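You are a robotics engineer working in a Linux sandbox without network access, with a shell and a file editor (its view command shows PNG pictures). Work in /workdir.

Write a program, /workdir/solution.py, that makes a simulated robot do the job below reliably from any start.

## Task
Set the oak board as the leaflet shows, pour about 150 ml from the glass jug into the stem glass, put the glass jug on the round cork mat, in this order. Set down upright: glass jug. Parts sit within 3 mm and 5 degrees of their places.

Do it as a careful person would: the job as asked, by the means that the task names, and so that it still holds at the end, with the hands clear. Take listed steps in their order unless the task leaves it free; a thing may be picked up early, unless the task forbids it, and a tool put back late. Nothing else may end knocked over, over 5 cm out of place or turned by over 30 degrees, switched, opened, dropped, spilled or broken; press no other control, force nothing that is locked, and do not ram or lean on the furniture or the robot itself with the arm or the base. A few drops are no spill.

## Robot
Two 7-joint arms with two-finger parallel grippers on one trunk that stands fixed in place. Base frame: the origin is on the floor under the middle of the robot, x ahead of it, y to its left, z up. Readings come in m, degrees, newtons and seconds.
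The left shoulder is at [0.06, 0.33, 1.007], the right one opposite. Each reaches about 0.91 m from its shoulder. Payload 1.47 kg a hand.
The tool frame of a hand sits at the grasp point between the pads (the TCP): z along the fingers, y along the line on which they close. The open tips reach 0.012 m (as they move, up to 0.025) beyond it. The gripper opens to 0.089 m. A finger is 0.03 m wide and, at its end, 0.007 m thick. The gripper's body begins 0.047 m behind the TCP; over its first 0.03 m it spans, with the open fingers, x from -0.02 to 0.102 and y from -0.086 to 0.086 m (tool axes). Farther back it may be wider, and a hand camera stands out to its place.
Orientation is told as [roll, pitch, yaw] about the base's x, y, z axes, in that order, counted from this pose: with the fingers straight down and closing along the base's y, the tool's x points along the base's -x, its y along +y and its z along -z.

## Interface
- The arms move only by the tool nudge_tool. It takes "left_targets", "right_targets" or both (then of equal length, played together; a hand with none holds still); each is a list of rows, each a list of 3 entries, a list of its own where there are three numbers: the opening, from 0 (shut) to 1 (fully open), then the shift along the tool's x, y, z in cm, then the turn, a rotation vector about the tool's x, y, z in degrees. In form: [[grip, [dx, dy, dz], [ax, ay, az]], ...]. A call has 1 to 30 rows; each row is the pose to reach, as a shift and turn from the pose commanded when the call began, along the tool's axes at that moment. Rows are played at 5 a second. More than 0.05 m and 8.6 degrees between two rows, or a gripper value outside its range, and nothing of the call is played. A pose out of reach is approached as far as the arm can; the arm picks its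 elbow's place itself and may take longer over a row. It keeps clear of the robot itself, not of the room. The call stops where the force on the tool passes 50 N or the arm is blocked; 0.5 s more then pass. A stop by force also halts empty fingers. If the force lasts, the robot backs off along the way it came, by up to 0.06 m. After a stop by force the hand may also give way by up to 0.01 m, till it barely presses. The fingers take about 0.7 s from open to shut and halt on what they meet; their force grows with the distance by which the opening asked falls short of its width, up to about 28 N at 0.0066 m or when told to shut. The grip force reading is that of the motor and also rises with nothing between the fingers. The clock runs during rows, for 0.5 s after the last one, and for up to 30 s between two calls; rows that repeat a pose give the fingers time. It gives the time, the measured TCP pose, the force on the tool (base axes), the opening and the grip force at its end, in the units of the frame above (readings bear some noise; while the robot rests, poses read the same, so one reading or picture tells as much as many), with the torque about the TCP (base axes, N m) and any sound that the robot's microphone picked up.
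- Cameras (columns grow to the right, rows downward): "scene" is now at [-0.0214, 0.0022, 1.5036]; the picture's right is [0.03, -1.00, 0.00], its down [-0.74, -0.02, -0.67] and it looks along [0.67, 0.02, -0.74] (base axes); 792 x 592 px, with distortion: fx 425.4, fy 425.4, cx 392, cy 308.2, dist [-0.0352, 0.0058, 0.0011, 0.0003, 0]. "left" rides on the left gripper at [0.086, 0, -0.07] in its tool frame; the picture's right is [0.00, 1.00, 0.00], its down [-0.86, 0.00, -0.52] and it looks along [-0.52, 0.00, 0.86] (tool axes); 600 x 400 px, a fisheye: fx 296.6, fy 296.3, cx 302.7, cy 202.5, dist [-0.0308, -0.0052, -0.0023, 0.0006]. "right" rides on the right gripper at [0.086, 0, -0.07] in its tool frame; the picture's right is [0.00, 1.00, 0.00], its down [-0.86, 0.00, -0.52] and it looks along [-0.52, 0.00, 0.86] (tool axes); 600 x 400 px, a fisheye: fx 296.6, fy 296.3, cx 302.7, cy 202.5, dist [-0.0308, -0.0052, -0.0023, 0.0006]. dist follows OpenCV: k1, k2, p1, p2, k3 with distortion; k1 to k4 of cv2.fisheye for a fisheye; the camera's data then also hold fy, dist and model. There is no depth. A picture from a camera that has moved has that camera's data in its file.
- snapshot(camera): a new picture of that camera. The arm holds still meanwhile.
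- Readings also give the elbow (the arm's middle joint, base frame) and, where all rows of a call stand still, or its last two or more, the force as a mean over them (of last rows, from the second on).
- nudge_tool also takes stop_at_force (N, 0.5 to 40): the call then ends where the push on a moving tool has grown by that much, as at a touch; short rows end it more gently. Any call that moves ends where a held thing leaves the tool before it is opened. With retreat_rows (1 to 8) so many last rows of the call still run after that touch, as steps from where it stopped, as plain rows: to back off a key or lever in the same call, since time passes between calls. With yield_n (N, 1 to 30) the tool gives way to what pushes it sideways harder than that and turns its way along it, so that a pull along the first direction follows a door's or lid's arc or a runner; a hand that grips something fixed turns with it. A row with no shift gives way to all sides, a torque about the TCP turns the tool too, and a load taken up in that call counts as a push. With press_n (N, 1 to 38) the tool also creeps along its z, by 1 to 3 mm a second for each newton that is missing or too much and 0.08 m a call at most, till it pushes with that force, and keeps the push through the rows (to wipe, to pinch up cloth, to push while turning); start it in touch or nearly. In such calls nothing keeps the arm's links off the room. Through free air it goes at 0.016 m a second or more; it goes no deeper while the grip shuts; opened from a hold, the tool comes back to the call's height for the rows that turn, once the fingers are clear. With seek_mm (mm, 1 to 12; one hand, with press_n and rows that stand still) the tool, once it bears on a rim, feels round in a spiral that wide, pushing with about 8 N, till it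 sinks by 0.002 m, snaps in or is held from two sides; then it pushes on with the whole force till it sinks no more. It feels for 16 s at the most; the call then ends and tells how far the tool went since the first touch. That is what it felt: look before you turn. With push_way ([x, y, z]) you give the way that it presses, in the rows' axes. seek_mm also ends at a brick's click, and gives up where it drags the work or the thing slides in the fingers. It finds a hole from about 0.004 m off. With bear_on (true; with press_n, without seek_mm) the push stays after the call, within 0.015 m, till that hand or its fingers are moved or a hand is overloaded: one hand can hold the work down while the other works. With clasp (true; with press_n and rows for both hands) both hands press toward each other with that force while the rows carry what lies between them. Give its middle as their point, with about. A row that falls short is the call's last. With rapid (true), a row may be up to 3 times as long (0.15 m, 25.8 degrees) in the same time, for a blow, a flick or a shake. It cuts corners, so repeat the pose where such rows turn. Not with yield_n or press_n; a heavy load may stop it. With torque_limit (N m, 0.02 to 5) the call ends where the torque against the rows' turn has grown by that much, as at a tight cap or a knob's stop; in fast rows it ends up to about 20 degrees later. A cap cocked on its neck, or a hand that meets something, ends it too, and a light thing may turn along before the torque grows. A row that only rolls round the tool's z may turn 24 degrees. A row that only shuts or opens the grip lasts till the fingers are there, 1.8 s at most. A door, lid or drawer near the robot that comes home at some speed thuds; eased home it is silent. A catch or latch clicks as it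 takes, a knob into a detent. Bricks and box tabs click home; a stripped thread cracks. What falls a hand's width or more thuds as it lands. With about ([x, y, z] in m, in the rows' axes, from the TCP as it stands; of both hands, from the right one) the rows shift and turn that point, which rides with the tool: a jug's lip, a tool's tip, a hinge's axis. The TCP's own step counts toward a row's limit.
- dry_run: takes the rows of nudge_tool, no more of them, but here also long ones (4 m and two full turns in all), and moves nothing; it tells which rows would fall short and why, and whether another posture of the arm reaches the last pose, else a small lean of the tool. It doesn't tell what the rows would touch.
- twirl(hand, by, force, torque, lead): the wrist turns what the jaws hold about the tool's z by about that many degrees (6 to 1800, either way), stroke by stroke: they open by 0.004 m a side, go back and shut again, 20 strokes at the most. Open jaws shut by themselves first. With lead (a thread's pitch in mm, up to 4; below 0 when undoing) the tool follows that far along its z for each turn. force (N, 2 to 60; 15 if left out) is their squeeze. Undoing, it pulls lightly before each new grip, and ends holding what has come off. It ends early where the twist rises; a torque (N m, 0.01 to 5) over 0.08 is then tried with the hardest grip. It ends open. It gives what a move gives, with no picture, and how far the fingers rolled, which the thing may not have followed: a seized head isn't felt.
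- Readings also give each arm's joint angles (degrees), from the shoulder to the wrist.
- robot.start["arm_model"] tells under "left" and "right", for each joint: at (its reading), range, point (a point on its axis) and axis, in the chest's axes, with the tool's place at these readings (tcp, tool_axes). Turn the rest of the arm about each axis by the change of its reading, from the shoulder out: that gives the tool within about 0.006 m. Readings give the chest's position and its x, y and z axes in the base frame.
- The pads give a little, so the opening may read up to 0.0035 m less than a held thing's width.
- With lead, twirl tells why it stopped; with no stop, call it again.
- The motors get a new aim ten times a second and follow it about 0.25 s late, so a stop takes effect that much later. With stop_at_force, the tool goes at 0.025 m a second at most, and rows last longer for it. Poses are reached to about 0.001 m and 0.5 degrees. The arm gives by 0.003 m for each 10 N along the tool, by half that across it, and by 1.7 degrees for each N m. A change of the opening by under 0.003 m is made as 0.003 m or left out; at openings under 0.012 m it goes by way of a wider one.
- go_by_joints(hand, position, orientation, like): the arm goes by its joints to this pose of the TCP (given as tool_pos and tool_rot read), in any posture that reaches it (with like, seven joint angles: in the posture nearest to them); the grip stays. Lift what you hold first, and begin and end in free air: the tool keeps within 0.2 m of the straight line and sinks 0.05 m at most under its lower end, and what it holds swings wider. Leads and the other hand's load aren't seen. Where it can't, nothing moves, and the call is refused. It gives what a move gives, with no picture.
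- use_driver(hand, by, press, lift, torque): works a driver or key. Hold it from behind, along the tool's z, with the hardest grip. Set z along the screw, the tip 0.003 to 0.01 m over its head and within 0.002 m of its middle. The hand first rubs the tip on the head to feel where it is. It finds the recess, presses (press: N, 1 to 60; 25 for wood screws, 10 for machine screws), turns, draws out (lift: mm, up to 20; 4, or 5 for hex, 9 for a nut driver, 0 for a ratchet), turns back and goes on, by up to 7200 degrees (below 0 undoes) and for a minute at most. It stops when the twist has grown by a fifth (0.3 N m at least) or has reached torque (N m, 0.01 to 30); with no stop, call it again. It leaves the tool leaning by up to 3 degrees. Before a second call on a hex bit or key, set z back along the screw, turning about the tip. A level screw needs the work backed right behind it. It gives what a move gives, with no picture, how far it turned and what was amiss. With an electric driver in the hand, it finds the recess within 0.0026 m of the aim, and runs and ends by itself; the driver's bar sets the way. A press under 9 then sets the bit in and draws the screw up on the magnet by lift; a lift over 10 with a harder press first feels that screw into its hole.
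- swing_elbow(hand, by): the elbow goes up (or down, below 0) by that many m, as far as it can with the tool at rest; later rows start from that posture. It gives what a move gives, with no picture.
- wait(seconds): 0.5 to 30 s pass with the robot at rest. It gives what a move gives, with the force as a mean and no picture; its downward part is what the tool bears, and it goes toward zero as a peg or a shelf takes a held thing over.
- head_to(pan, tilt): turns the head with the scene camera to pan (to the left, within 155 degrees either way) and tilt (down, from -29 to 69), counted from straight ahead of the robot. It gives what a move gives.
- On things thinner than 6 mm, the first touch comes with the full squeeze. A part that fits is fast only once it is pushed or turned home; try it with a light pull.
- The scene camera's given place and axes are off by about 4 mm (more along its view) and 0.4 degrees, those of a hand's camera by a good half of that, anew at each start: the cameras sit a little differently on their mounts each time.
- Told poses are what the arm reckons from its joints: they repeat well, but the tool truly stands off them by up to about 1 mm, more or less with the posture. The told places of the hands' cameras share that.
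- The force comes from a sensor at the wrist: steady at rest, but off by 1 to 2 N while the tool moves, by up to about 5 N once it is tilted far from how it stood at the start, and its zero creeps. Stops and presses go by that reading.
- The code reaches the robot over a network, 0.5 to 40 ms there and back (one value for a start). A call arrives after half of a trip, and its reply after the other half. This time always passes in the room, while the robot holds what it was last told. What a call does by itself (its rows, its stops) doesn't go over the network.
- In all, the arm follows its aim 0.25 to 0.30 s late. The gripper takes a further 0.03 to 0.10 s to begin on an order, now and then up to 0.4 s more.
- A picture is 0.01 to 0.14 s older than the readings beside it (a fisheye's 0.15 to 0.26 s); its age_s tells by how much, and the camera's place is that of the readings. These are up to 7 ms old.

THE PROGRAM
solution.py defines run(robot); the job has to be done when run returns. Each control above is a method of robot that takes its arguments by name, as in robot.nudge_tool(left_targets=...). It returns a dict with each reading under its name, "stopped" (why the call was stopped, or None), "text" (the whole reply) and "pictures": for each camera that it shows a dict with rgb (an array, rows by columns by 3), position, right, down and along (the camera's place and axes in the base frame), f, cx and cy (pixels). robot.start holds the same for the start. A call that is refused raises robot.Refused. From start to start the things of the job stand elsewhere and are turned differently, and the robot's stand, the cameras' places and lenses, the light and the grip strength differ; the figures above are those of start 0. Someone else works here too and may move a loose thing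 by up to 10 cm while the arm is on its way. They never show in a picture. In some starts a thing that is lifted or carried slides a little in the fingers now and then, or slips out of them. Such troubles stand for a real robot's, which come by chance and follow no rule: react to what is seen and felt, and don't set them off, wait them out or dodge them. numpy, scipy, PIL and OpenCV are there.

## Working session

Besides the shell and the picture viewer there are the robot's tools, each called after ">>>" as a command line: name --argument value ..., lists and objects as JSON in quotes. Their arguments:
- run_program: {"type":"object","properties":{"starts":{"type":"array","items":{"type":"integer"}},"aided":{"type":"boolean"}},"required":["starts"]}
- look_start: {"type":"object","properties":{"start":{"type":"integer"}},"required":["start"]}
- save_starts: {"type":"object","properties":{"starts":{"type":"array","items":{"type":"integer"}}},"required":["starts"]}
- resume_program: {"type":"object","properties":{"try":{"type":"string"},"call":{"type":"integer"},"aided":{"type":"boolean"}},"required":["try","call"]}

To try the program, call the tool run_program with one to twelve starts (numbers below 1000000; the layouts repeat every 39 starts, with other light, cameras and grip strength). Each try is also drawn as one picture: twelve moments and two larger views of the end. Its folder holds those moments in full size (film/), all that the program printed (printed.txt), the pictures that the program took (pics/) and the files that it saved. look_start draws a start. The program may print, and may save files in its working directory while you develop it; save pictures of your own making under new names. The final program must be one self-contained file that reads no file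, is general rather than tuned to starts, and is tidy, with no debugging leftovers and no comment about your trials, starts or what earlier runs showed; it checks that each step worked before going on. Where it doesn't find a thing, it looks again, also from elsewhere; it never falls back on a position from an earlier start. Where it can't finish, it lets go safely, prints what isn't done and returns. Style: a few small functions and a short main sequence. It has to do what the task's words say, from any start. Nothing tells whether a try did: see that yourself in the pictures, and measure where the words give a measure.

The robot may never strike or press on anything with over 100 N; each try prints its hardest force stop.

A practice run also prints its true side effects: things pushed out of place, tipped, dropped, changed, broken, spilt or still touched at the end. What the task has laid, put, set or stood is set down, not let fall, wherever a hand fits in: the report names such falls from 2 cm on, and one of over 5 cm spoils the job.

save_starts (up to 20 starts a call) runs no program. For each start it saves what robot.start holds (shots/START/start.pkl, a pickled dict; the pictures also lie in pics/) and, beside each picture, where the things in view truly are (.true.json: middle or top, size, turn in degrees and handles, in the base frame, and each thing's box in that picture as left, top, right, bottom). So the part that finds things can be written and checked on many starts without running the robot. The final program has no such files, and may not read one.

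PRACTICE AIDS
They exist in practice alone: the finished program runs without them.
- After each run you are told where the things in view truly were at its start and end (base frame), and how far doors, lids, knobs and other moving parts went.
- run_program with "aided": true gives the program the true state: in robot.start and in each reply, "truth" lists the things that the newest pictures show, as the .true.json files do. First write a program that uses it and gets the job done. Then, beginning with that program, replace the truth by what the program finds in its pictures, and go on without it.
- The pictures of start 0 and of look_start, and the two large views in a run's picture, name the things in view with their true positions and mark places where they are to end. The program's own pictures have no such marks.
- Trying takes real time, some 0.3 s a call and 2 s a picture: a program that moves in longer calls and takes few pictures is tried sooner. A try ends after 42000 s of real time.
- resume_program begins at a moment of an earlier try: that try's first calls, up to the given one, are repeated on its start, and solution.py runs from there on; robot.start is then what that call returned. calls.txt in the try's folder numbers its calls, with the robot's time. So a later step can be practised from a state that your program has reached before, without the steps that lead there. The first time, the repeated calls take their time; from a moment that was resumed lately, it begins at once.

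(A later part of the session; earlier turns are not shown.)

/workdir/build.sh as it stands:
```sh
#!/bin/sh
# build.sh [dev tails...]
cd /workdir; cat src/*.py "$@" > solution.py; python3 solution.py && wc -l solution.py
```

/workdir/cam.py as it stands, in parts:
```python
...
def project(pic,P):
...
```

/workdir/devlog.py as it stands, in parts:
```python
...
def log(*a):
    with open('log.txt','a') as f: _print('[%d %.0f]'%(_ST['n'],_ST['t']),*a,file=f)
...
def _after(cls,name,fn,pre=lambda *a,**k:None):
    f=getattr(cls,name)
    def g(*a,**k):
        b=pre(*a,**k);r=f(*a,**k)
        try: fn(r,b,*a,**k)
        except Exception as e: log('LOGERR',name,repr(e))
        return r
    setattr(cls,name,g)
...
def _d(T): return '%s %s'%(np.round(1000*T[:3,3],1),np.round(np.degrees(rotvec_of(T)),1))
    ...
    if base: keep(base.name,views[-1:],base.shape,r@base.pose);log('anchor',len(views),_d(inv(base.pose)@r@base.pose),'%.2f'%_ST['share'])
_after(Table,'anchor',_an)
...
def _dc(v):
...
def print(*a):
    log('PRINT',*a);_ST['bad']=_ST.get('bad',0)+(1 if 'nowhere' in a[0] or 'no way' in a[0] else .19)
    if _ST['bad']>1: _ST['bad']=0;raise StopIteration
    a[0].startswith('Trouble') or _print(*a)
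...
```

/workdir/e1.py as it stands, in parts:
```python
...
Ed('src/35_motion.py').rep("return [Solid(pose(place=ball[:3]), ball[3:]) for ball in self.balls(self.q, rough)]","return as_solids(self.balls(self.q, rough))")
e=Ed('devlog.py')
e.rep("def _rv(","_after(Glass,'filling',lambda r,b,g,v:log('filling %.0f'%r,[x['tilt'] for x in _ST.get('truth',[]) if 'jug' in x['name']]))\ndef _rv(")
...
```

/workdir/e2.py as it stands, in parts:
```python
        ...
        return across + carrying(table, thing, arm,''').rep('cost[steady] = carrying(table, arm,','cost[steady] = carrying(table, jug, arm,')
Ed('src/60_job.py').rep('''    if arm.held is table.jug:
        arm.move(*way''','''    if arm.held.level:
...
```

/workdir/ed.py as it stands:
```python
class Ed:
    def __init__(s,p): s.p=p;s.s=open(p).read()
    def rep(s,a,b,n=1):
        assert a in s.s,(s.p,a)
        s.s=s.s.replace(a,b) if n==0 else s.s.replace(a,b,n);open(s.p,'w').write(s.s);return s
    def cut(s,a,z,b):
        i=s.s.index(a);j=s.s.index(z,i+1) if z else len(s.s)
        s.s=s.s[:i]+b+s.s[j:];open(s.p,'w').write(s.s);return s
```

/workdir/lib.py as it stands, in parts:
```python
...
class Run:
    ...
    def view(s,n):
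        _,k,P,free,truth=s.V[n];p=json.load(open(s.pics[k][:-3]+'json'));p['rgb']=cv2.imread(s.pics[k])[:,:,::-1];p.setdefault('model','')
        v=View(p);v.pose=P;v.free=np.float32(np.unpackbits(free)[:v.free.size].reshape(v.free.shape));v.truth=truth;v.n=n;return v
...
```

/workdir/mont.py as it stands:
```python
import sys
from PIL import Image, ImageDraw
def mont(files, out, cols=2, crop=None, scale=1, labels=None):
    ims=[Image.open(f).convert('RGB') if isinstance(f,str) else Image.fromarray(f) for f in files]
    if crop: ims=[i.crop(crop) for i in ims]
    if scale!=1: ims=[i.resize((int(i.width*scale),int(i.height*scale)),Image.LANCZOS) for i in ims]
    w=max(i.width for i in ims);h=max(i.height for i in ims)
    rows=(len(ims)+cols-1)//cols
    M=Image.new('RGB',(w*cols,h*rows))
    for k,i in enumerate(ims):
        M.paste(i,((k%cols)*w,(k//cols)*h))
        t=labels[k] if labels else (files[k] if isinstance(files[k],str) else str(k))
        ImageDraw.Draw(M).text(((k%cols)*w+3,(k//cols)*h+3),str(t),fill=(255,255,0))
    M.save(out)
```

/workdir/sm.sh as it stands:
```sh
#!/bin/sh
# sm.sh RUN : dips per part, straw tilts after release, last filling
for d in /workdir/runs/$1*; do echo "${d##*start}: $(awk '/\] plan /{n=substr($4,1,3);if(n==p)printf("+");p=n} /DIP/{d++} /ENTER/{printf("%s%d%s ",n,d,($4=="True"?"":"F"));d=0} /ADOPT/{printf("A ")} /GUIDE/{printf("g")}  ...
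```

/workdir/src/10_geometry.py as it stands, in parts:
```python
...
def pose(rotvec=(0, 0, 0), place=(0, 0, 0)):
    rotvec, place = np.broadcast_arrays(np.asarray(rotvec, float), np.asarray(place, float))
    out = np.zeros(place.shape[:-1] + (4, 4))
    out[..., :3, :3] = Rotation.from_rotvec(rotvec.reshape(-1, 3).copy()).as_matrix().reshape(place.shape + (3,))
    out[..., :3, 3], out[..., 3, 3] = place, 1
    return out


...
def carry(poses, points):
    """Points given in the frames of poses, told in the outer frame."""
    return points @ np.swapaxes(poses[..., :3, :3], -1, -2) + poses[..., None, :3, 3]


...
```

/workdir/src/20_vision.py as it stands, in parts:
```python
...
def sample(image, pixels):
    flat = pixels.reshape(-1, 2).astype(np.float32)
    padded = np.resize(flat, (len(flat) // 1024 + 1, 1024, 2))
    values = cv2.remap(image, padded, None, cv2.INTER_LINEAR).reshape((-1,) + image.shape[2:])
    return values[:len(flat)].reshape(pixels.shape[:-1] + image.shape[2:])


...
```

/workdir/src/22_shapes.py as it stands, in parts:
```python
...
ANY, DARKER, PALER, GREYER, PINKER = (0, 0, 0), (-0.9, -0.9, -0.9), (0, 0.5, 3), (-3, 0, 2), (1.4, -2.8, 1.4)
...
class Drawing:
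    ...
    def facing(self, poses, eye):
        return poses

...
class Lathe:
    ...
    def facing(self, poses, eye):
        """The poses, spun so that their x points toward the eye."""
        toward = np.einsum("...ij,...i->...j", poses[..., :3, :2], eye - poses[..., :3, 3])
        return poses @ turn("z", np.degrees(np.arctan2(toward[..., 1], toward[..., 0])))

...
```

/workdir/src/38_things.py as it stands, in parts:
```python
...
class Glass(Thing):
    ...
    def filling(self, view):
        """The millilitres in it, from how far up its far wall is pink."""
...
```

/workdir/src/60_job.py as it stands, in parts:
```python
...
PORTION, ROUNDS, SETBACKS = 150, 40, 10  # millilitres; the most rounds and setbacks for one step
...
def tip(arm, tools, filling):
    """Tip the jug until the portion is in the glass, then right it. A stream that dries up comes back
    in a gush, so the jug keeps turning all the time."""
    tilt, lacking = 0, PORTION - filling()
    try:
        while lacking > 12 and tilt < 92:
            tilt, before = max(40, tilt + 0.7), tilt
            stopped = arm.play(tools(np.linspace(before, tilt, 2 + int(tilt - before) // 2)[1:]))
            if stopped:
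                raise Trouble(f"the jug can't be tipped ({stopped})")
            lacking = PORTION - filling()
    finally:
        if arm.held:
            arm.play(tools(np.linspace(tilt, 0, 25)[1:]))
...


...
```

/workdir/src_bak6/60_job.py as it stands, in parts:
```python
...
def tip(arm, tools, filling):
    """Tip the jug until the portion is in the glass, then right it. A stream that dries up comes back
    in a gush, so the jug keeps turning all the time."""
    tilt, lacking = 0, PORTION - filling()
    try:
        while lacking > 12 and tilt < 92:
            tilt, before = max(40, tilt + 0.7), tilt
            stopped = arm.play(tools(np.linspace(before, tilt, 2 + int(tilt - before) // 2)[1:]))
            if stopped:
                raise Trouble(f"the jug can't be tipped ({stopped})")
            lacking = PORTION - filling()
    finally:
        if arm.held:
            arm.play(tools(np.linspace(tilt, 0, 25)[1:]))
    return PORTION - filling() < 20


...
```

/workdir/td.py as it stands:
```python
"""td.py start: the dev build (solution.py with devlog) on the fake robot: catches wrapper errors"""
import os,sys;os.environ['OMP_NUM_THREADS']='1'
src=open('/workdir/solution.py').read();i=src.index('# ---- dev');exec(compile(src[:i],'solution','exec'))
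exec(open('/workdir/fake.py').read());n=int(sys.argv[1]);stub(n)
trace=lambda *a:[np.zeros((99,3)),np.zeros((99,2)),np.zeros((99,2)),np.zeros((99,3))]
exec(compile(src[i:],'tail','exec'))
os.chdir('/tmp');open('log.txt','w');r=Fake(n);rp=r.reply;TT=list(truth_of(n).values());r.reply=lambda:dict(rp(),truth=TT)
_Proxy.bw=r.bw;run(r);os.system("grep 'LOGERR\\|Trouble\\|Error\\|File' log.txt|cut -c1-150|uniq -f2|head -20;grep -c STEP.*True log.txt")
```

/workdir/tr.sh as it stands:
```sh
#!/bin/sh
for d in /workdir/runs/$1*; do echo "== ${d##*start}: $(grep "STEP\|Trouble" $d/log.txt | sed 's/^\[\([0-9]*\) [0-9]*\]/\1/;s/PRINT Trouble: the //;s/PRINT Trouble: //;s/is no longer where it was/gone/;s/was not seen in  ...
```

```bash
cd /workdir && python3 - <<'E'
from ed import Ed
Ed('src/60_job.py').rep('''    return PORTION - filling() < 20
''','''    poured = filling()
    print(f"{poured:.0f} ml are in the glass.")
    return poured > PORTION - 20
''')
Ed('devlog.py').rep('''_after(Table,'anchor',_an)''','''_after(Table,'anchor',_an)
_after(Table,'offset',lambda r,b,t,v,base,lo,sp:lo<1 and (norm((inv(base.pose)@r[0]@base.pose)[:3,3])>.0012 or not r[1]) and log('offset',_d(inv(base.pose)@r[0]@base.pose),'%.2f'%_ST['share']))''')
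E
./build.sh devlog.py && timeout 250 python3 td.py 22 2>&1 | tail -5;  timeout 300 python3 t.py 34 37 2>&1 | cut -c1-200
```

```text
1772 solution.py
14
156 ml are in the glass.
Done.
34 [1109s 174p cpu 79] ses:r1.2 hem:r1.2 chi:r1.2 goj:r1.2 str:r3.9 sco:r1.5 gla(6):l1.9 gla(6):l1.3 gla:r1.7 red:l4.0 gre:l1.9 jug(3):l2.8* jug:l3.2 
37 [911s 153p cpu 59] ses:r1.2 hem:r1.3 chi:r1.2 goj:r1.3 str:l3.7 sco:r1.4 gla:l2.9 red:l3.1 gre:l1.7 jug:l4.9 
```

>>> run_program --starts '[273,287,293,297,298,301,303,306,307,310,245,261]' --aided true

```text
start 273: the program ran to its end; ended at 1756 s after 1195 calls; force stops 0; side effects: none; picture: runs/046_start273/film.png
truly, at the start (base frame, m): oak board middle [0.729, 0.115, 0.752], turned -98.0 degrees; stem glass middle [0.669, 0.39, 0.833], turned 175.0 degrees; jar of sesame seeds middle [0.567, -0.343, 0.79], turned -106.0 degrees; jar of hemp seeds middle [0.63, -0.267, 0.79], turned -75.0 degrees; jar of chia seeds middle [0.745, -0.366, 0.79], turned 89.0 degrees; covered dish of goji berries middle [0.484, -0.123, 0.762], turned 6.0 degrees; garnish strawberry middle [0.654, -0.356, 0.761], turned 39.0 degrees; wooden seed scoop middle [0.582, -0.218, 0.762], turned 82.0 degrees; red paper straw middle [0.743, 0.545, 0.759], turned -95.0 degrees; green paper straw middle [0.739, 0.505, 0.759], turned -95.0 degrees; glass jug middle [0.803, 0.378, 0.808], turned -95.0 degrees; round cork mat top [0.533, 0.054, 0.748], turned -101.0 degrees
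truly, at the end (base frame, m): oak board middle [0.729, 0.115, 0.752], turned -98.0 degrees; stem glass middle [0.744, 0.214, 0.835], turned 161.0 degrees; jar of sesame seeds middle [0.768, 0.11, 0.792], turned 171.0 degrees; jar of hemp seeds middle [0.76, 0.049, 0.792], turned -132.0 degrees; jar of chia seeds middle [0.752, -0.013, 0.792], turned 152.0 degrees; covered dish of goji berries middle [0.68, 0.01, 0.772], turned 162.0 degrees; garnish strawberry middle [0.684, 0.071, 0.763], turned 86.0 degrees; wooden seed scoop middle [0.692, 0.125, 0.796], turned -97.0 degrees; red paper straw middle [0.791, 0.152, 0.845], turned -30.0 degrees; green paper straw middle [0.68, 0.166, 0.845], turned -38.0 degrees; glass jug middle [0.803, 0.378, 0.808], turned -95.0 degrees; round cork mat top [0.533, 0.054, 0.748], turned -101.0 degrees
FAILED pour 
Not done: pour 150 ml, put the jug on the cork mat, see that the straws still stand

start 287: the program ran to its end; ended at 1832 s after 1366 calls; force stops 0; side effects: none; picture: runs/046_start287/film.png
truly, at the start (base frame, m): oak board middle [0.668, -0.027, 0.752], turned -80.0 degrees; stem glass middle [0.483, 0.398, 0.833], turned 89.0 degrees; jar of sesame seeds middle [0.527, -0.407, 0.79], turned 86.0 degrees; jar of hemp seeds middle [0.62, -0.289, 0.79], turned -85.0 degrees; jar of chia seeds middle [0.656, -0.384, 0.79], turned -65.0 degrees; covered dish of goji berries middle [0.547, -0.478, 0.77], turned 115.0 degrees; garnish strawberry middle [0.477, -0.544, 0.751], turned 60.0 degrees; wooden seed scoop middle [0.47, -0.36, 0.762], turned 87.0 degrees; red paper straw middle [0.642, 0.334, 0.759], turned 179.0 degrees; green paper straw middle [0.602, 0.335, 0.759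], turned 179.0 degrees; glass jug middle [0.48, 0.263, 0.808], turned 179.0 degrees; round cork mat top [0.484, -0.127, 0.748], turned -91.0 degrees
truly, at the end (base frame, m): oak board middle [0.668, -0.027, 0.752], turned -80.0 degrees; stem glass middle [0.651, 0.072, 0.835], turned 90.0 degrees; jar of sesame seeds middle [0.707, -0.02, 0.792], turned -74.0 degrees; jar of hemp seeds middle [0.717, -0.081, 0.792], turned -177.0 degrees; jar of chia seeds middle [0.728, -0.142, 0.792], turned 137.0 degrees; covered dish of goji berries middle [0.654, -0.143, 0.772], turned -74.0 degrees; garnish strawberry middle [0.64, -0.083, 0.763], turned 75.0 degrees; wooden seed scoop middle [0.63, -0.03, 0.796], turned -81.0 degrees; red paper straw middle [0.715, 0.026, 0.845], turned -24.0 degrees; green paper straw middle [0.605, 0.006, 0.845], turned -15.0 degrees; glass jug middle [0.464, -0.121, 0.808], turned 72.0 degrees; round cork mat top [0.484, -0.127, 0.748], turned -91.0 degrees; dark grey board middle [0.559, -0.391, 0.749], turned -91.0 degrees; dark grey board middle [0.541, 0.336, 0.749], turned 89.0 degrees
178 ml are in the glass.
Done.

start 293: the program ran to its end; ended at 1815 s after 1291 calls; force stops 0; side effects: none; picture: runs/046_start293/film.png
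truly, at the start (base frame, m): oak board middle [0.617, 0.122, 0.752], turned -94.0 degrees; stem glass middle [0.603, 0.448, 0.833], turned -69.0 degrees; jar of sesame seeds middle [0.554, -0.284, 0.79], turned -153.0 degrees; jar of hemp seeds middle [0.607, -0.084, 0.79], turned 91.0 degrees; jar of chia seeds middle [0.534, -0.121, 0.79], turned 62.0 degrees; covered dish of goji berries middle [0.429, -0.289, 0.77], turned 60.0 degrees; garnish strawberry middle [0.518, -0.205, 0.761], turned -14.0 degrees; wooden seed scoop middle [0.436, -0.161, 0.762], turned 85.0 degrees; red paper straw middle [0.431, 0.446, 0.759], turned 21.0 degrees; green paper straw middle [0.469, 0.461, 0.759], turned 21.0 degrees; glass jug middle [0.555, 0.574, 0.808], turned 21.0 degrees; round cork mat top [0.438, 0.112, 0.748], turned -92.0 degrees
truly, at the end (base frame, m): oak board middle [0.617, 0.122, 0.752], turned -94.0 degrees; stem glass middle [0.625, 0.223, 0.835], turned 126.0 degrees; jar of sesame seeds middle [0.657, 0.12, 0.792], turned 124.0 degrees; jar of hemp seeds middle [0.652, 0.058, 0.792], turned -166.0 degrees; jar of chia seeds middle [0.648, -0.004, 0.792], turned 142.0 degrees; covered dish of goji berries middle [0.575, 0.014, 0.772], turned -157.0 degrees; garnish strawberry middle [0.576, 0.074, 0.763], turned 130.0 degrees; wooden seed scoop middle [0.579, 0.129, 0.796], turned -98.0 degrees; red paper straw middle [0.676, 0.162, 0.845], turned -71.0 degrees; green paper straw middle [0.564, 0.17, 0.845], turned -57.0 degrees; glass jug middle [0.42, 0.122, 0.808], turned 49.0 degrees; round cork mat top [0.438, 0.112, 0.748], turned -92.0 degrees; dark grey board middle [0.526, 0.483, 0.749], turned -69.0 degrees
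147 ml are in the glass.
Done.

start 297: the program ran to its end; ended at 1405 s after 1023 calls; force stops 0; side effects: none; picture: runs/046_start297/film.png
truly, at the start (base frame, m): oak board middle [0.607, 0.023, 0.752], turned -85.0 degrees; stem glass middle [0.578, 0.394, 0.833], turned -77.0 degrees; jar of sesame seeds middle [0.422, -0.417, 0.79], turned 161.0 degrees; jar of hemp seeds middle [0.544, -0.209, 0.79], turned -54.0 degrees; jar of chia seeds middle [0.545, -0.297, 0.79], turned 50.0 degrees; covered dish of goji berries middle [0.475, -0.255, 0.77], turned -90.0 degrees; garnish strawberry middle [0.479, -0.415, 0.761], turned -143.0 degrees; wooden seed scoop middle [0.395, -0.277, 0.762], turned 89.0 degrees; red paper straw middle [0.408, 0.416, 0.759], turned 13.0 degrees; green paper straw middle [0.447, 0.425, 0.759], turned 13.0 degrees; glass jug middle [0.548, 0.525, 0.808], turned 13.0 degrees; round cork mat top [0.426, 0.03, 0.748], turned -95.0 degrees
truly, at the end (base frame, m): oak board middle [0.607, 0.023, 0.752], turned -85.0 degrees; stem glass middle [0.598, 0.123, 0.835], turned 176.0 degrees; jar of sesame seeds middle [0.647, 0.028, 0.792], turned 108.0 degrees; jar of hemp seeds middle [0.653, -0.035, 0.792], turned 73.0 degrees; jar of chia seeds middle [0.659, -0.096, 0.792], turned -40.0 degrees; covered dish of goji berries middle [0.584, -0.091, 0.772], turned 112.0 degrees; garnish strawberry middle [0.574, -0.03, 0.763], turned 104.0 degrees; wooden seed scoop middle [0.568, 0.024, 0.796], turned -84.0 degrees; red paper straw middle [0.658, 0.072, 0.845], turned -78.0 degrees; green paper straw middle [0.547, 0.062, 0.845], turned -32.0 degrees; glass jug middle [0.409, 0.04, 0.808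], turned 59.0 degrees; round cork mat top [0.426, 0.03, 0.748], turned -95.0 degrees; dark grey board middle [0.506, 0.439, 0.749], turned -77.0 degrees; dark grey board middle [0.485, -0.305, 0.749], turned -90.0 degrees
180 ml are in the glass.
Done.

start 298: the program ran to its end; ended at 1483 s after 1108 calls; force stops 0; side effects: none; picture: runs/046_start298/film.png
truly, at the start (base frame, m): oak board middle [0.67, 0.07, 0.752], turned -90.0 degrees; stem glass middle [0.643, 0.424, 0.833], turned -58.0 degrees; jar of sesame seeds middle [0.622, -0.38, 0.79], turned 5.0 degrees; jar of hemp seeds middle [0.552, -0.248, 0.79], turned -15.0 degrees; jar of chia seeds middle [0.627, -0.224, 0.79], turned 148.0 degrees; covered dish of goji berries middle [0.698, -0.368, 0.77], turned 87.0 degrees; garnish strawberry middle [0.555, -0.37, 0.761], turned 81.0 degrees; wooden seed scoop middle [0.493, -0.238, 0.762], turned 91.0 degrees; red paper straw middle [0.475, 0.389, 0.759], turned 32.0 degrees; green paper straw middle [0.509, 0.41, 0.759], turned 32.0 degrees; glass jug middle [0.571, 0.538, 0.808], turned 32.0 degrees; round cork mat top [0.504, 0.122, 0.748], turned -85.0 degrees
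truly, at the end (base frame, m): oak board middle [0.67, 0.07, 0.752], turned -90.0 degrees; stem glass middle [0.669, 0.17, 0.835], turned -134.0 degrees; jar of sesame seeds middle [0.71, 0.07, 0.792], turned 160.0 degrees; jar of hemp seeds middle [0.711, 0.008, 0.792], turned 72.0 degrees; jar of chia seeds middle [0.711, -0.054, 0.792], turned 167.0 degrees; covered dish of goji berries middle [0.638, -0.042, 0.772], turned 119.0 degrees; garnish strawberry middle [0.633, 0.02, 0.763], turned -99.0 degrees; wooden seed scoop middle [0.632, 0.074, 0.796], turned -89.0 degrees; red paper straw middle [0.727, 0.114, 0.845], turned -67.0 degrees; green paper straw middle [0.614, 0.114, 0.845], turned -52.0 degrees; glass jug middle [0.487, 0.132, 0.808], turned 59.0 degrees; round cork mat top [0.504, 0.122, 0.748], turned -85.0 degrees; dark grey board middle [0.56, 0.443, 0.749], turned -58.0 degrees; dark grey board middle [0.584, -0.262, 0.749], turned -88.0 degrees
144 ml are in the glass.
Done.

start 301: the program ran to its end; ended at 1689 s after 1225 calls; force stops 0; side effects: none; picture: runs/046_start301/film.png
truly, at the start (base frame, m): oak board middle [0.56, 0.01, 0.752], turned -90.0 degrees; stem glass middle [0.576, 0.258, 0.833], turned -87.0 degrees; jar of sesame seeds middle [0.478, -0.407, 0.79], turned 127.0 degrees; jar of hemp seeds middle [0.53, -0.301, 0.79], turned -116.0 degrees; jar of chia seeds middle [0.458, -0.33, 0.79], turned -128.0 degrees; covered dish of goji berries middle [0.456, -0.226, 0.77], turned -98.0 degrees; garnish strawberry middle [0.386, -0.378, 0.761], turned -72.0 degrees; wooden seed scoop middle [0.369, -0.274, 0.762], turned 84.0 degrees; red paper straw middle [0.412, 0.31, 0.759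], turned 3.0 degrees; green paper straw middle [0.452, 0.312, 0.759], turned 3.0 degrees; glass jug middle [0.57, 0.392, 0.808], turned 3.0 degrees; round cork mat top [0.387, -0.012, 0.748], turned -88.0 degrees
truly, at the end (base frame, m): oak board middle [0.56, 0.01, 0.752], turned -90.0 degrees; stem glass middle [0.561, 0.111, 0.835], turned -117.0 degrees; jar of sesame seeds middle [0.6, 0.01, 0.792], turned 62.0 degrees; jar of hemp seeds middle [0.6, -0.052, 0.792], turned 135.0 degrees; jar of chia seeds middle [0.601, -0.114, 0.792], turned 165.0 degrees; covered dish of goji berries middle [0.526, -0.101, 0.772], turned 166.0 degrees; garnish strawberry middle [0.522, -0.039, 0.763], turned 169.0 degrees; wooden seed scoop middle [0.522, 0.013, 0.796], turned -90.0 degrees; red paper straw middle [0.617, 0.054, 0.845], turned -128.0 degrees; green paper straw middle [0.504, 0.054, 0.845], turned 7.0 degrees; glass jug middle [0.368, -0.007, 0.808], turned 77.0 degrees; round cork mat top [0.387, -0.012, 0.748], turned -88.0 degrees; dark grey board middle [0.457, -0.31, 0.749], turned -95.0 degrees; dark grey board middle [0.513, 0.315, 0.749], turned -87.0 degrees
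165 ml are in the glass.
Done.

start 303: the program ran to its end; ended at 1739 s after 1220 calls; force stops 0; side effects: none; picture: runs/046_start303/film.png
truly, at the start (base frame, m): oak board middle [0.672, -0.096, 0.752], turned -84.0 degrees; stem glass middle [0.666, 0.282, 0.833], turned -69.0 degrees; jar of sesame seeds middle [0.682, -0.482, 0.79], turned -129.0 degrees; jar of hemp seeds middle [0.596, -0.507, 0.79], turned 173.0 degrees; jar of chia seeds middle [0.66, -0.382, 0.79], turned 90.0 degrees; covered dish of goji berries middle [0.469, -0.52, 0.77], turned 63.0 degrees; garnish strawberry middle [0.517, -0.305, 0.761], turned -42.0 degrees; wooden seed scoop middle [0.472, -0.374, 0.762], turned 87.0 degrees; red paper straw middle [0.494, 0.28, 0.759], turned 21.0 degrees; green paper straw middle [0.532, 0.295, 0.759], turned 21.0 degrees; glass jug middle [0.618, 0.407, 0.808], turned 21.0 degrees; round cork mat top [0.489, -0.027, 0.748], turned -102.0 degrees
truly, at the end (base frame, m): oak board middle [0.672, -0.096, 0.752], turned -84.0 degrees; stem glass middle [0.661, 0.003, 0.835], turned -164.0 degrees; jar of sesame seeds middle [0.711, -0.093, 0.792], turned 41.0 degrees; jar of hemp seeds middle [0.718, -0.153, 0.792], turned -77.0 degrees; jar of chia seeds middle [0.725, -0.216, 0.792], turned -26.0 degrees; covered dish of goji berries middle [0.65, -0.211, 0.772], turned -68.0 degrees; garnish strawberry middle [0.639, -0.15, 0.763], turned 121.0 degrees; wooden seed scoop middle [0.633, -0.096, 0.796], turned -86.0 degrees; red paper straw middle [0.724, -0.047, 0.845], turned -74.0 degrees; green paper straw middle [0.612, -0.058, 0.845], turned -50.0 degrees; glass jug middle [0.491, -0.007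, 0.808], turned -1.0 degrees; round cork mat top [0.489, -0.027, 0.748], turned -102.0 degrees; dark grey board middle [0.561, -0.406, 0.749], turned -92.0 degrees; dark grey board middle [0.589, 0.316, 0.749], turned -69.0 degrees
161 ml are in the glass.
Done.

start 306: the program ran to its end; ended at 1542 s after 1105 calls; force stops 0; side effects: none; picture: runs/046_start306/film.png
truly, at the start (base frame, m): oak board middle [0.71, 0.006, 0.752], turned -88.0 degrees; stem glass middle [0.542, 0.488, 0.833], turned 83.0 degrees; jar of sesame seeds middle [0.503, -0.397, 0.79], turned -24.0 degrees; jar of hemp seeds middle [0.656, -0.204, 0.79], turned -14.0 degrees; jar of chia seeds middle [0.737, -0.414, 0.79], turned -168.0 degrees; covered dish of goji berries middle [0.697, -0.324, 0.77], turned -79.0 degrees; garnish strawberry middle [0.63, -0.38, 0.761], turned 144.0 degrees; wooden seed scoop middle [0.515, -0.289, 0.762], turned 92.0 degrees; red paper straw middle [0.694, 0.407, 0.759], turned 173.0 degrees; green paper straw middle [0.655, 0.413, 0.759], turned 173.0 degrees; glass jug middle [0.525, 0.354, 0.808], turned 173.0 degrees; round cork mat top [0.527, 0.054, 0.748], turned -87.0 degrees
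truly, at the end (base frame, m): oak board middle [0.71, 0.006, 0.752], turned -88.0 degrees; stem glass middle [0.706, 0.106, 0.835], turned 85.0 degrees; jar of sesame seeds middle [0.749, 0.007, 0.792], turned 99.0 degrees; jar of hemp seeds middle [0.753, -0.054, 0.792], turned 60.0 degrees; jar of chia seeds middle [0.756, -0.116, 0.792], turned -93.0 degrees; covered dish of goji berries middle [0.68, -0.108, 0.772], turned -50.0 degrees; garnish strawberry middle [0.675, -0.047, 0.763], turned 32.0 degrees; wooden seed scoop middle [0.672, 0.008, 0.796], turned -89.0 degrees; red paper straw middle [0.764, 0.052, 0.845], turned 9.0 degrees; green paper straw middle [0.652, 0.048, 0.845], turned -24.0 degrees; glass jug middle [0.51, 0.064, 0.808], turned 59.0 degrees; round cork mat top [0.527, 0.054, 0.748], turned -87.0 degrees; dark grey board middle [0.594, 0.42, 0.749], turned 83.0 degrees; dark grey board middle [0.606, -0.313, 0.749], turned -87.0 degrees
144 ml are in the glass.
Done.

start 307: the program ran to its end; ended at 1985 s after 1418 calls; force stops 0; side effects: none; picture: runs/046_start307/film.png
truly, at the start (base frame, m): oak board middle [0.664, 0.004, 0.752], turned -86.0 degrees; stem glass middle [0.567, 0.418, 0.833], turned 81.0 degrees; jar of sesame seeds middle [0.687, -0.407, 0.79], turned -42.0 degrees; jar of hemp seeds middle [0.471, -0.38, 0.79], turned 115.0 degrees; jar of chia seeds middle [0.641, -0.232, 0.79], turned -100.0 degrees; covered dish of goji berries middle [0.562, -0.313, 0.77], turned -101.0 degrees; garnish strawberry middle [0.535, -0.174, 0.757], turned 142.0 degrees; wooden seed scoop middle [0.492, -0.274, 0.762], turned 82.0 degrees; red paper straw middle [0.716, 0.333, 0.759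], turned 171.0 degrees; green paper straw middle [0.677, 0.34, 0.759], turned 171.0 degrees; glass jug middle [0.546, 0.285, 0.808], turned 171.0 degrees; round cork mat top [0.465, -0.003, 0.748], turned -88.0 degrees
truly, at the end (base frame, m): oak board middle [0.664, 0.004, 0.752], turned -86.0 degrees; stem glass middle [0.657, 0.103, 0.835], turned 151.0 degrees; jar of sesame seeds middle [0.704, 0.007, 0.792], turned 8.0 degrees; jar of hemp seeds middle [0.708, -0.056, 0.792], turned 15.0 degrees; jar of chia seeds middle [0.713, -0.117, 0.792], turned -129.0 degrees; covered dish of goji berries middle [0.638, -0.11, 0.772], turned 137.0 degrees; garnish strawberry middle [0.631, -0.049, 0.763], turned 21.0 degrees; wooden seed scoop middle [0.626, 0.005, 0.796], turned -86.0 degrees; red paper straw middle [0.716, 0.052, 0.845], turned 66.0 degrees; green paper straw middle [0.605, 0.043, 0.845], turned 14.0 degrees; glass jug middle [0.448, 0.007, 0.808], turned 56.0 degrees; round cork mat top [0.465, -0.003, 0.748], turned -88.0 degrees; dark grey board middle [0.578, -0.313, 0.749], turned -97.0 degrees; dark grey board middle [0.617, 0.349, 0.749], turned 81.0 degrees
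149 ml are in the glass.
Done.

start 310: the program ran to its end; ended at 1758 s after 1273 calls; force stops 0; side effects: none; picture: runs/046_start310/film.png
truly, at the start (base frame, m): oak board middle [0.735, 0.104, 0.752], turned -89.0 degrees; stem glass middle [0.738, 0.512, 0.833], turned -17.0 degrees; jar of sesame seeds middle [0.627, -0.127, 0.79], turned 130.0 degrees; jar of hemp seeds middle [0.712, -0.304, 0.79], turned 72.0 degrees; jar of chia seeds middle [0.506, -0.3, 0.79], turned 88.0 degrees; covered dish of goji berries middle [0.615, -0.219, 0.77], turned 133.0 degrees; garnish strawberry middle [0.704, -0.163, 0.761], turned 95.0 degrees; wooden seed scoop middle [0.527, -0.21, 0.762], turned 95.0 degrees; red paper straw middle [0.635, 0.375, 0.759], turned 73.0 degrees; green paper straw middle [0.646, 0.413, 0.759], turned 73.0 degrees; glass jug middle [0.609, 0.55, 0.808], turned 73.0 degrees; round cork mat top [0.553, 0.115, 0.748], turned -91.0 degrees
truly, at the end (base frame, m): oak board middle [0.735, 0.104, 0.752], turned -89.0 degrees; stem glass middle [0.734, 0.203, 0.835], turned -10.0 degrees; jar of sesame seeds middle [0.774, 0.105, 0.792], turned 142.0 degrees; jar of hemp seeds middle [0.776, 0.043, 0.792], turned 144.0 degrees; jar of chia seeds middle [0.778, -0.02, 0.792], turned 22.0 degrees; covered dish of goji berries middle [0.703, -0.008, 0.772], turned 40.0 degrees; garnish strawberry middle [0.698, 0.052, 0.763], turned 82.0 degrees; wooden seed scoop middle [0.697, 0.108, 0.796], turned -90.0 degrees; red paper straw middle [0.791, 0.149, 0.845], turned -74.0 degrees; green paper straw middle [0.678, 0.147, 0.845], turned -28.0 degrees; glass jug middle [0.548, 0.134, 0.808], turned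 16.0 degrees; round cork mat top [0.552, 0.115, 0.748], turned -91.0 degrees; dark grey board middle [0.664, 0.472, 0.749], turned -17.0 degrees
148 ml are in the glass.
Done.

start 245: the program ran to its end; ended at 1883 s after 1380 calls; force stops 0; side effects: none; picture: runs/046_start245/film.png
truly, at the start (base frame, m): oak board middle [0.735, 0.12, 0.752], turned -89.0 degrees; stem glass middle [0.595, 0.48, 0.833], turned 154.0 degrees; jar of sesame seeds middle [0.815, -0.274, 0.76], turned -87.0 degrees; jar of hemp seeds middle [0.609, -0.396, 0.76], turned -174.0 degrees; jar of chia seeds middle [0.699, -0.2, 0.79], turned -86.0 degrees; covered dish of goji berries middle [0.597, -0.202, 0.77], turned 89.0 degrees; garnish strawberry middle [0.704, -0.118, 0.761], turned -142.0 degrees; wooden seed scoop middle [0.528, -0.182, 0.762], turned 92.0 degrees; red paper straw middle [0.72, 0.598, 0.759], turned -116.0 degrees; green paper straw middle [0.703, 0.562, 0.759], turned -116.0 degrees; glass jug middle [0.716, 0.421, 0.808], turned -116.0 degrees; round cork mat top [0.529, 0.133, 0.748], turned -68.0 degrees
truly, at the end (base frame, m): oak board middle [0.735, 0.12, 0.752], turned -89.0 degrees; stem glass middle [0.733, 0.219, 0.835], turned -171.0 degrees; jar of sesame seeds middle [0.775, 0.121, 0.792], turned -77.0 degrees; jar of hemp seeds middle [0.776, 0.059, 0.792], turned -73.0 degrees; jar of chia seeds middle [0.778, -0.003, 0.792], turned -24.0 degrees; covered dish of goji berries middle [0.703, 0.007, 0.772], turned -13.0 degrees; garnish strawberry middle [0.698, 0.068, 0.763], turned -158.0 degrees; wooden seed scoop middle [0.696, 0.122, 0.796], turned -87.0 degrees; red paper straw middle [0.789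, 0.165, 0.845], turned -21.0 degrees; green paper straw middle [0.678, 0.162, 0.845], turned -27.0 degrees; glass jug middle [0.516, 0.146, 0.808], turned 45.0 degrees; round cork mat top [0.529, 0.133, 0.748], turned -68.0 degrees; dark grey board middle [0.676, 0.508, 0.749], turned 154.0 degrees
147 ml are in the glass.
Done.

start 261: the program ran to its end; ended at 2073 s after 1523 calls; force stops 0; side effects: none; picture: runs/046_start261/film.png
truly, at the start (base frame, m): oak board middle [0.727, 0.121, 0.752], turned -86.0 degrees; stem glass middle [0.66, 0.37, 0.833], turned -89.0 degrees; jar of sesame seeds middle [0.57, -0.364, 0.79], turned -168.0 degrees; jar of hemp seeds middle [0.717, -0.292, 0.79], turned -67.0 degrees; jar of chia seeds middle [0.503, -0.31, 0.79], turned 44.0 degrees; covered dish of goji berries middle [0.623, -0.228, 0.77], turned -137.0 degrees; garnish strawberry middle [0.695, -0.178, 0.761], turned -35.0 degrees; wooden seed scoop middle [0.53, -0.222, 0.762], turned 89.0 degrees; red paper straw middle [0.498, 0.427, 0.759], turned 1.0 degrees; green paper straw middle [0.538, 0.428, 0.759], turned 1.0 degrees; glass jug middle [0.658, 0.504, 0.808], turned 1.0 degrees; round cork mat top [0.542, 0.115, 0.748], turned -94.0 degrees
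truly, at the end (base frame, m): oak board middle [0.727, 0.121, 0.752], turned -86.0 degrees; stem glass middle [0.719, 0.221, 0.835], turned -131.0 degrees; jar of sesame seeds middle [0.766, 0.124, 0.792], turned 111.0 degrees; jar of hemp seeds middle [0.772, 0.063, 0.792], turned -8.0 degrees; jar of chia seeds middle [0.776, 0.002, 0.792], turned -166.0 degrees; covered dish of goji berries middle [0.701, 0.006, 0.772], turned 138.0 degrees; garnish strawberry middle [0.694, 0.068, 0.763], turned 20.0 degrees; wooden seed scoop middle [0.689, 0.122, 0.796], turned -85.0 degrees; red paper straw middle [0.779, 0.17, 0.845], turned -14.0 degrees; green paper straw middle [0.667, 0.161, 0.845], turned -26.0 degrees; glass jug middle [0.526, 0.125, 0.808], turned 61.0 degrees; round cork mat top [0.542, 0.115, 0.748], turned -94.0 degrees; dark grey board middle [0.599, 0.429, 0.749], turned -89.0 degrees
144 ml are in the glass.
Done.
```

```bash
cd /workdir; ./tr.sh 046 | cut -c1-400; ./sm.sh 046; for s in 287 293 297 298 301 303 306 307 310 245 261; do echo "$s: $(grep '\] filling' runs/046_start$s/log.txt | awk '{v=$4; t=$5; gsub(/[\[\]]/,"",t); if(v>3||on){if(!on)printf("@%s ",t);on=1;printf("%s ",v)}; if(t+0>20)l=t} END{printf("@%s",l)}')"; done
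```

```text
== 245: 
== 261: ; 193 scoop gone; 1108 fingers did not find the green straw
== 273: ; 261 goji dish gone; 1076 fingers did not find the green straw; 1181 no way to take the jugx2; 1193 STEP pour  False
== 287: 
== 293: 
== 297: 
== 298: 
== 301: 
== 303: 
== 306: ; 65 sesame jar slipped out of the hand
== 307: ; 897 red straw did not come along
== 310: ; 885 fingers did not find the red straw
245: +ses1 hem1 chi2 goj1 sco1 ggla1 red0F (90)+red1 (0)gre1 (8)g(9)g(8)g(10)g(1)g(0)+ pour 147 
261: ses1 hem1 +chi1 goj1 sco1 ggla4 red1 (10)g(10)g(0)gre1 (8)g(10)g(11)g(9)g(1)gg(8)g(9)g(10)g(0)+ pour 144 
273: ses1 hem1 chi3 +goj1 sco1 ggla1 red1 (10)g(2)g(9)g(10)g(10)g(9)g(1)gre1 (10)gg(8)g(1) pour  
287: ses1 hem1 chi1 goj1 +sco1 ggla1 red1 (10)g(9)g(10)g(9)g(0)gre1 (8)g(9)g(9)g(1)+ pour 178 
293: ses1 hem1 chi1 goj1 sco6 gggg+gla16F +gla1 red1 (0)gre2 (0)+ pour 147 
297: ses1 hem1 chi1 goj1 sco1 ggla1 red1 (8)g(1)gre1 (0)+ pour 180 
298: ses1 hem6 chi1 goj1 sco1 gggla1 red11 (0)gre2 (0)+ pour 144 
301: ses1 hem1 chi2 goj8 sco16F +sco1 ggla1 red1 (0)gre1 (8)g(0)+ pour 165 
303: ses1 hem1 chi1 goj1 sco1 ggla16F +gla1 red2 (7)g(1)gre1 (7)g(0)+ pour 161 
306: +ses4 hem1 chi1 goj1 sco1 ggla1 red4 (0)gre1 (2)g(7)g(0)+ pour 144 
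307: ses1 hem1 chi1 goj1 sco1 ggg+++++gla1 (90)+red1 (10)g(1)gre1 (2)g(0)+ pour 149 
310: ses1 hem1 chi1 goj5 sco1 g+gla16F +gla1 red1 (9)gg(0)gre1 (7)g(0) pour 148 
287: @62 4 5 7 10 12 14 19 23 27 31 37 43 48 53 58 64 69 74 78 86 91 99 104 107 111 123 122 131 132 136 145 178 @84
293: @59 4 7 10 13 18 22 28 34 38 43 49 53 60 67 71 78 82 86 92 95 104 108 112 116 120 124 128 133 137 141 147 @80
297: @61 5 8 10 12 17 21 24 31 32 37 44 52 55 60 69 73 80 87 91 97 104 110 115 121 129 136 143 180 @79
298: @61 5 9 13 15 19 25 30 32 38 42 49 55 59 64 69 74 78 83 88 94 98 104 109 113 115 120 123 129 131 133 139 144 @82
301: @60 5 6 9 12 14 17 22 26 30 40 40 49 52 62 67 68 76 83 94 99 100 106 110 120 125 129 135 139 165 @79
303: @57 4 5 8 11 14 17 19 23 27 33 36 43 46 55 62 68 74 80 86 92 97 106 114 119 126 129 137 142 161 @76
306: @57 16 26 33 40 47 52 56 62 67 73 79 83 88 96 99 106 113 116 121 125 130 139 144 @72
307: @58 9 17 24 30 35 38 45 49 56 62 68 74 78 84 90 96 99 106 113 118 122 127 132 135 140 149 @75
310: @58 4 6 9 14 16 21 26 30 35 40 45 49 56 62 67 73 77 83 90 95 102 106 111 116 119 124 128 133 137 140 148 @78
245: @58 7 13 18 23 28 34 38 43 50 55 61 67 73 78 84 91 96 102 108 113 117 121 127 132 137 144 147 @75
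261: @64 13 32 40 49 57 63 70 76 81 87 91 97 103 107 111 116 121 124 129 134 138 142 144 @78
```

```bash
cd /workdir && cat > pv.py <<'E'
"""pv.py RUN...: the last pour pictures"""
from lib import *
ims=[];lab=[]
for r in sys.argv[1:]:
    R=Run(r);F=[(int(l[1:].split()[0]),l.split()[3]) for l in open(R.dir+'/log.txt') if '] filling' in l]
    G=[f for f in R.fits if f[1]=='glass' and f[0]<=F[0][0]][-1][2]
    for n,ml in [F[-8],F[-3],F[-2],F[-1]]:
        v=R.view(n);c=np.int32(v.project(G[:3,3]+(0,0,.15)));im=np.pad(np.uint8(np.clip(v.rgb,0,255)),((130,130),(130,130),(0,0)),mode='constant')[c[1]:c[1]+260,c[0]:c[0]+260]
        ims.append(cv2.resize(im,None,fx=1.4,fy=1.4));lab.append(f'{r[-3:]} {ml}')
mont(ims,'v/a.png',4,labels=lab)
E
python3 pv.py 046_start287 046_start297 046_start298
```

```text
(no output)
```

View /workdir/v/a.png

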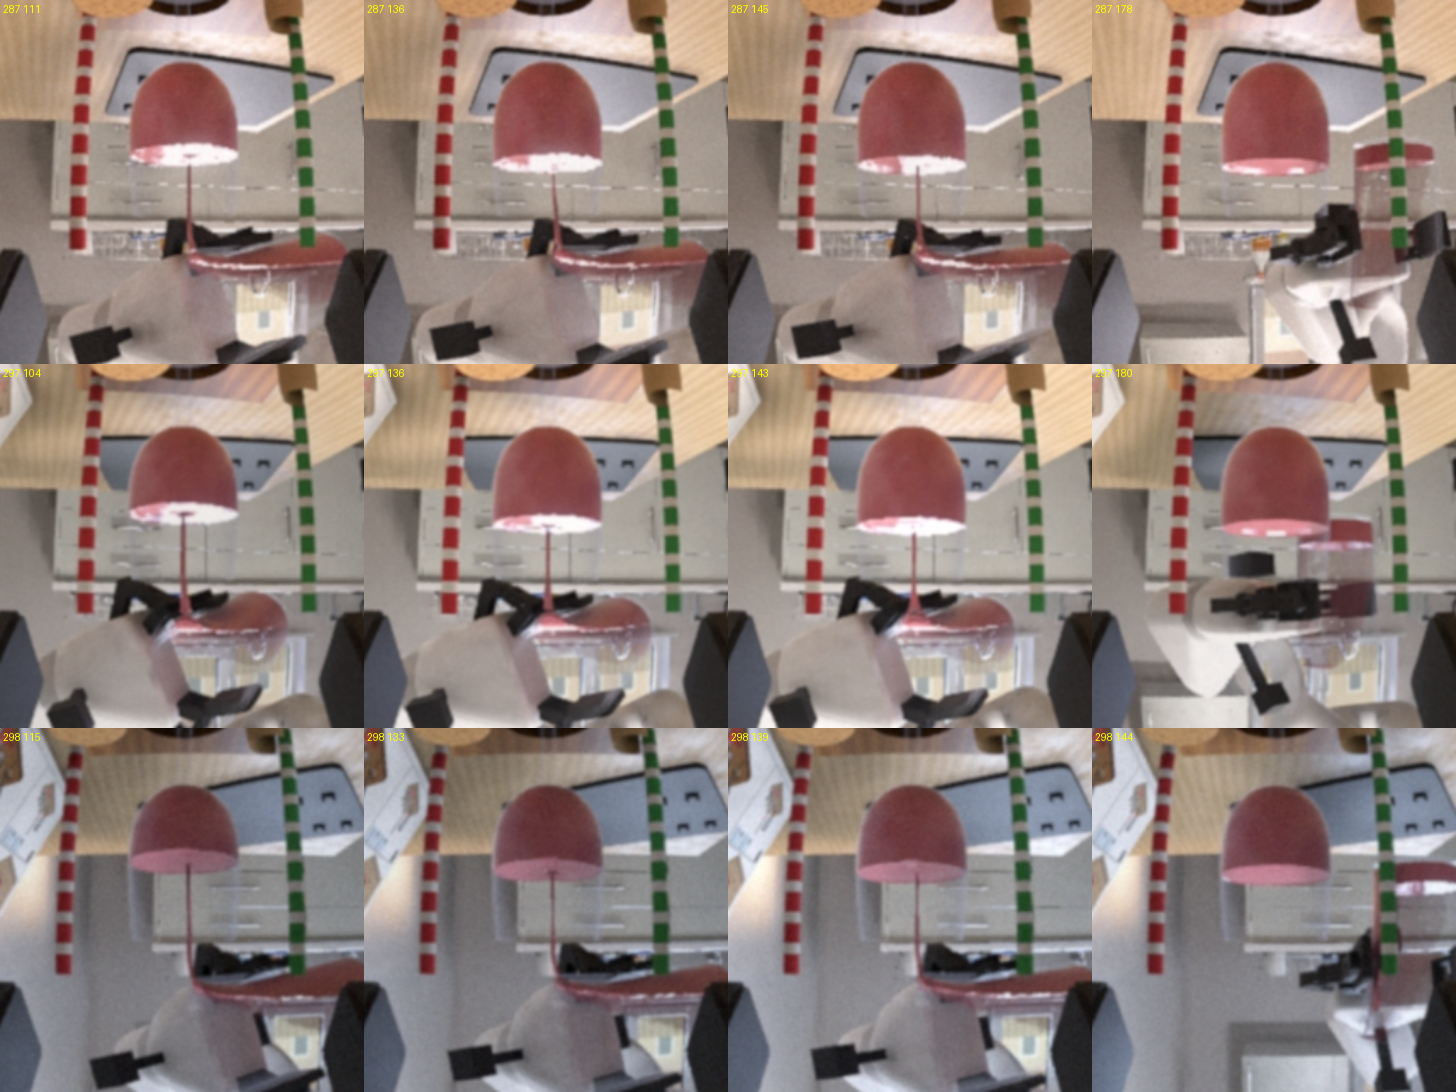

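```bash
cd /workdir; cat > fl.py <<'E'
from lib import *
def near(self,view,th=0.2):
    z, around = np.arange(74, 170, 0.25), np.radians(np.arange(-48, 49, 6))[:, None]
    radius = np.interp(z, *self.inside.T)
    wall = np.stack([radius * np.cos(around), radius * np.sin(around), z + 0 * around], -1) / 1000
    colours = sample(view.soft, view.project(carry(self.shape.facing(self.pose, view.pose[:3, 3]), wall)))
    pink,light=colours @ PINKER > 0.3,colours[...,1]
    shade=np.median(light[pink]) if pink.any() else 0
    level = np.argmax(np.cumsum(np.mean(pink & (light<shade+th),0) - 0.5))
    return np.pi * np.sum(radius[:level] ** 2) * 0.25 / 1000
for d in sorted(glob.glob('runs/046*')):
    R=Run(d[5:]);F=[(int(l[1:].split()[0]),l.split()[3]) for l in open(R.dir+'/log.txt') if '] filling' in l]
    if not F: continue
    g=Glass('g');g.pose=[f for f in R.fits if f[1]=='glass' and f[0]<=F[0][0]][-1][2]
    V=[R.view(n) for n,_ in F[:1]+F[-25:-7:6]+F[-5:]]
    print(d[-3:],' '.join('%.0f/%.0f'%(g.filling(v),near(g,v)) for v in V),'|',' '.join('%.0f'%near(g,V[-1],t) for t in (.12,.3)))
E
python3 fl.py
```

```text
245 0/0 18/61 50/58 84/85 127/125 132/129 137/134 144/139 147/144 | 143 145
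261 0/0 1/0 57/104 91/92 129/128 134/133 138/137 142/140 144/141 | 139 143
287 0/0 23/67 53/100 86/127 131/162 132/165 136/166 145/174 178/181 | 180 183
293 0/0 28/71 60/61 92/91 128/127 133/131 137/135 141/139 147/145 | 144 147
297 0/0 12/55 37/85 73/116 121/155 129/160 136/164 143/169 180/176 | 175 178
298 0/0 32/34 64/62 94/93 129/126 131/128 133/130 139/135 144/141 | 139 143
301 0/0 14/56 40/88 76/120 125/157 129/162 135/165 139/168 165/176 | 175 178
303 0/0 14/55 36/83 74/116 126/158 129/161 137/166 142/170 161/179 | 178 180
306 0/0 2/0 47/49 79/79 121/121 125/127 130/131 139/137 144/143 | 142 144
307 0/0 17/62 49/53 84/84 127/126 132/131 135/134 140/139 149/146 | 145 148
310 0/0 26/70 56/57 90/86 128/125 133/129 137/133 140/137 148/143 | 142 144
```

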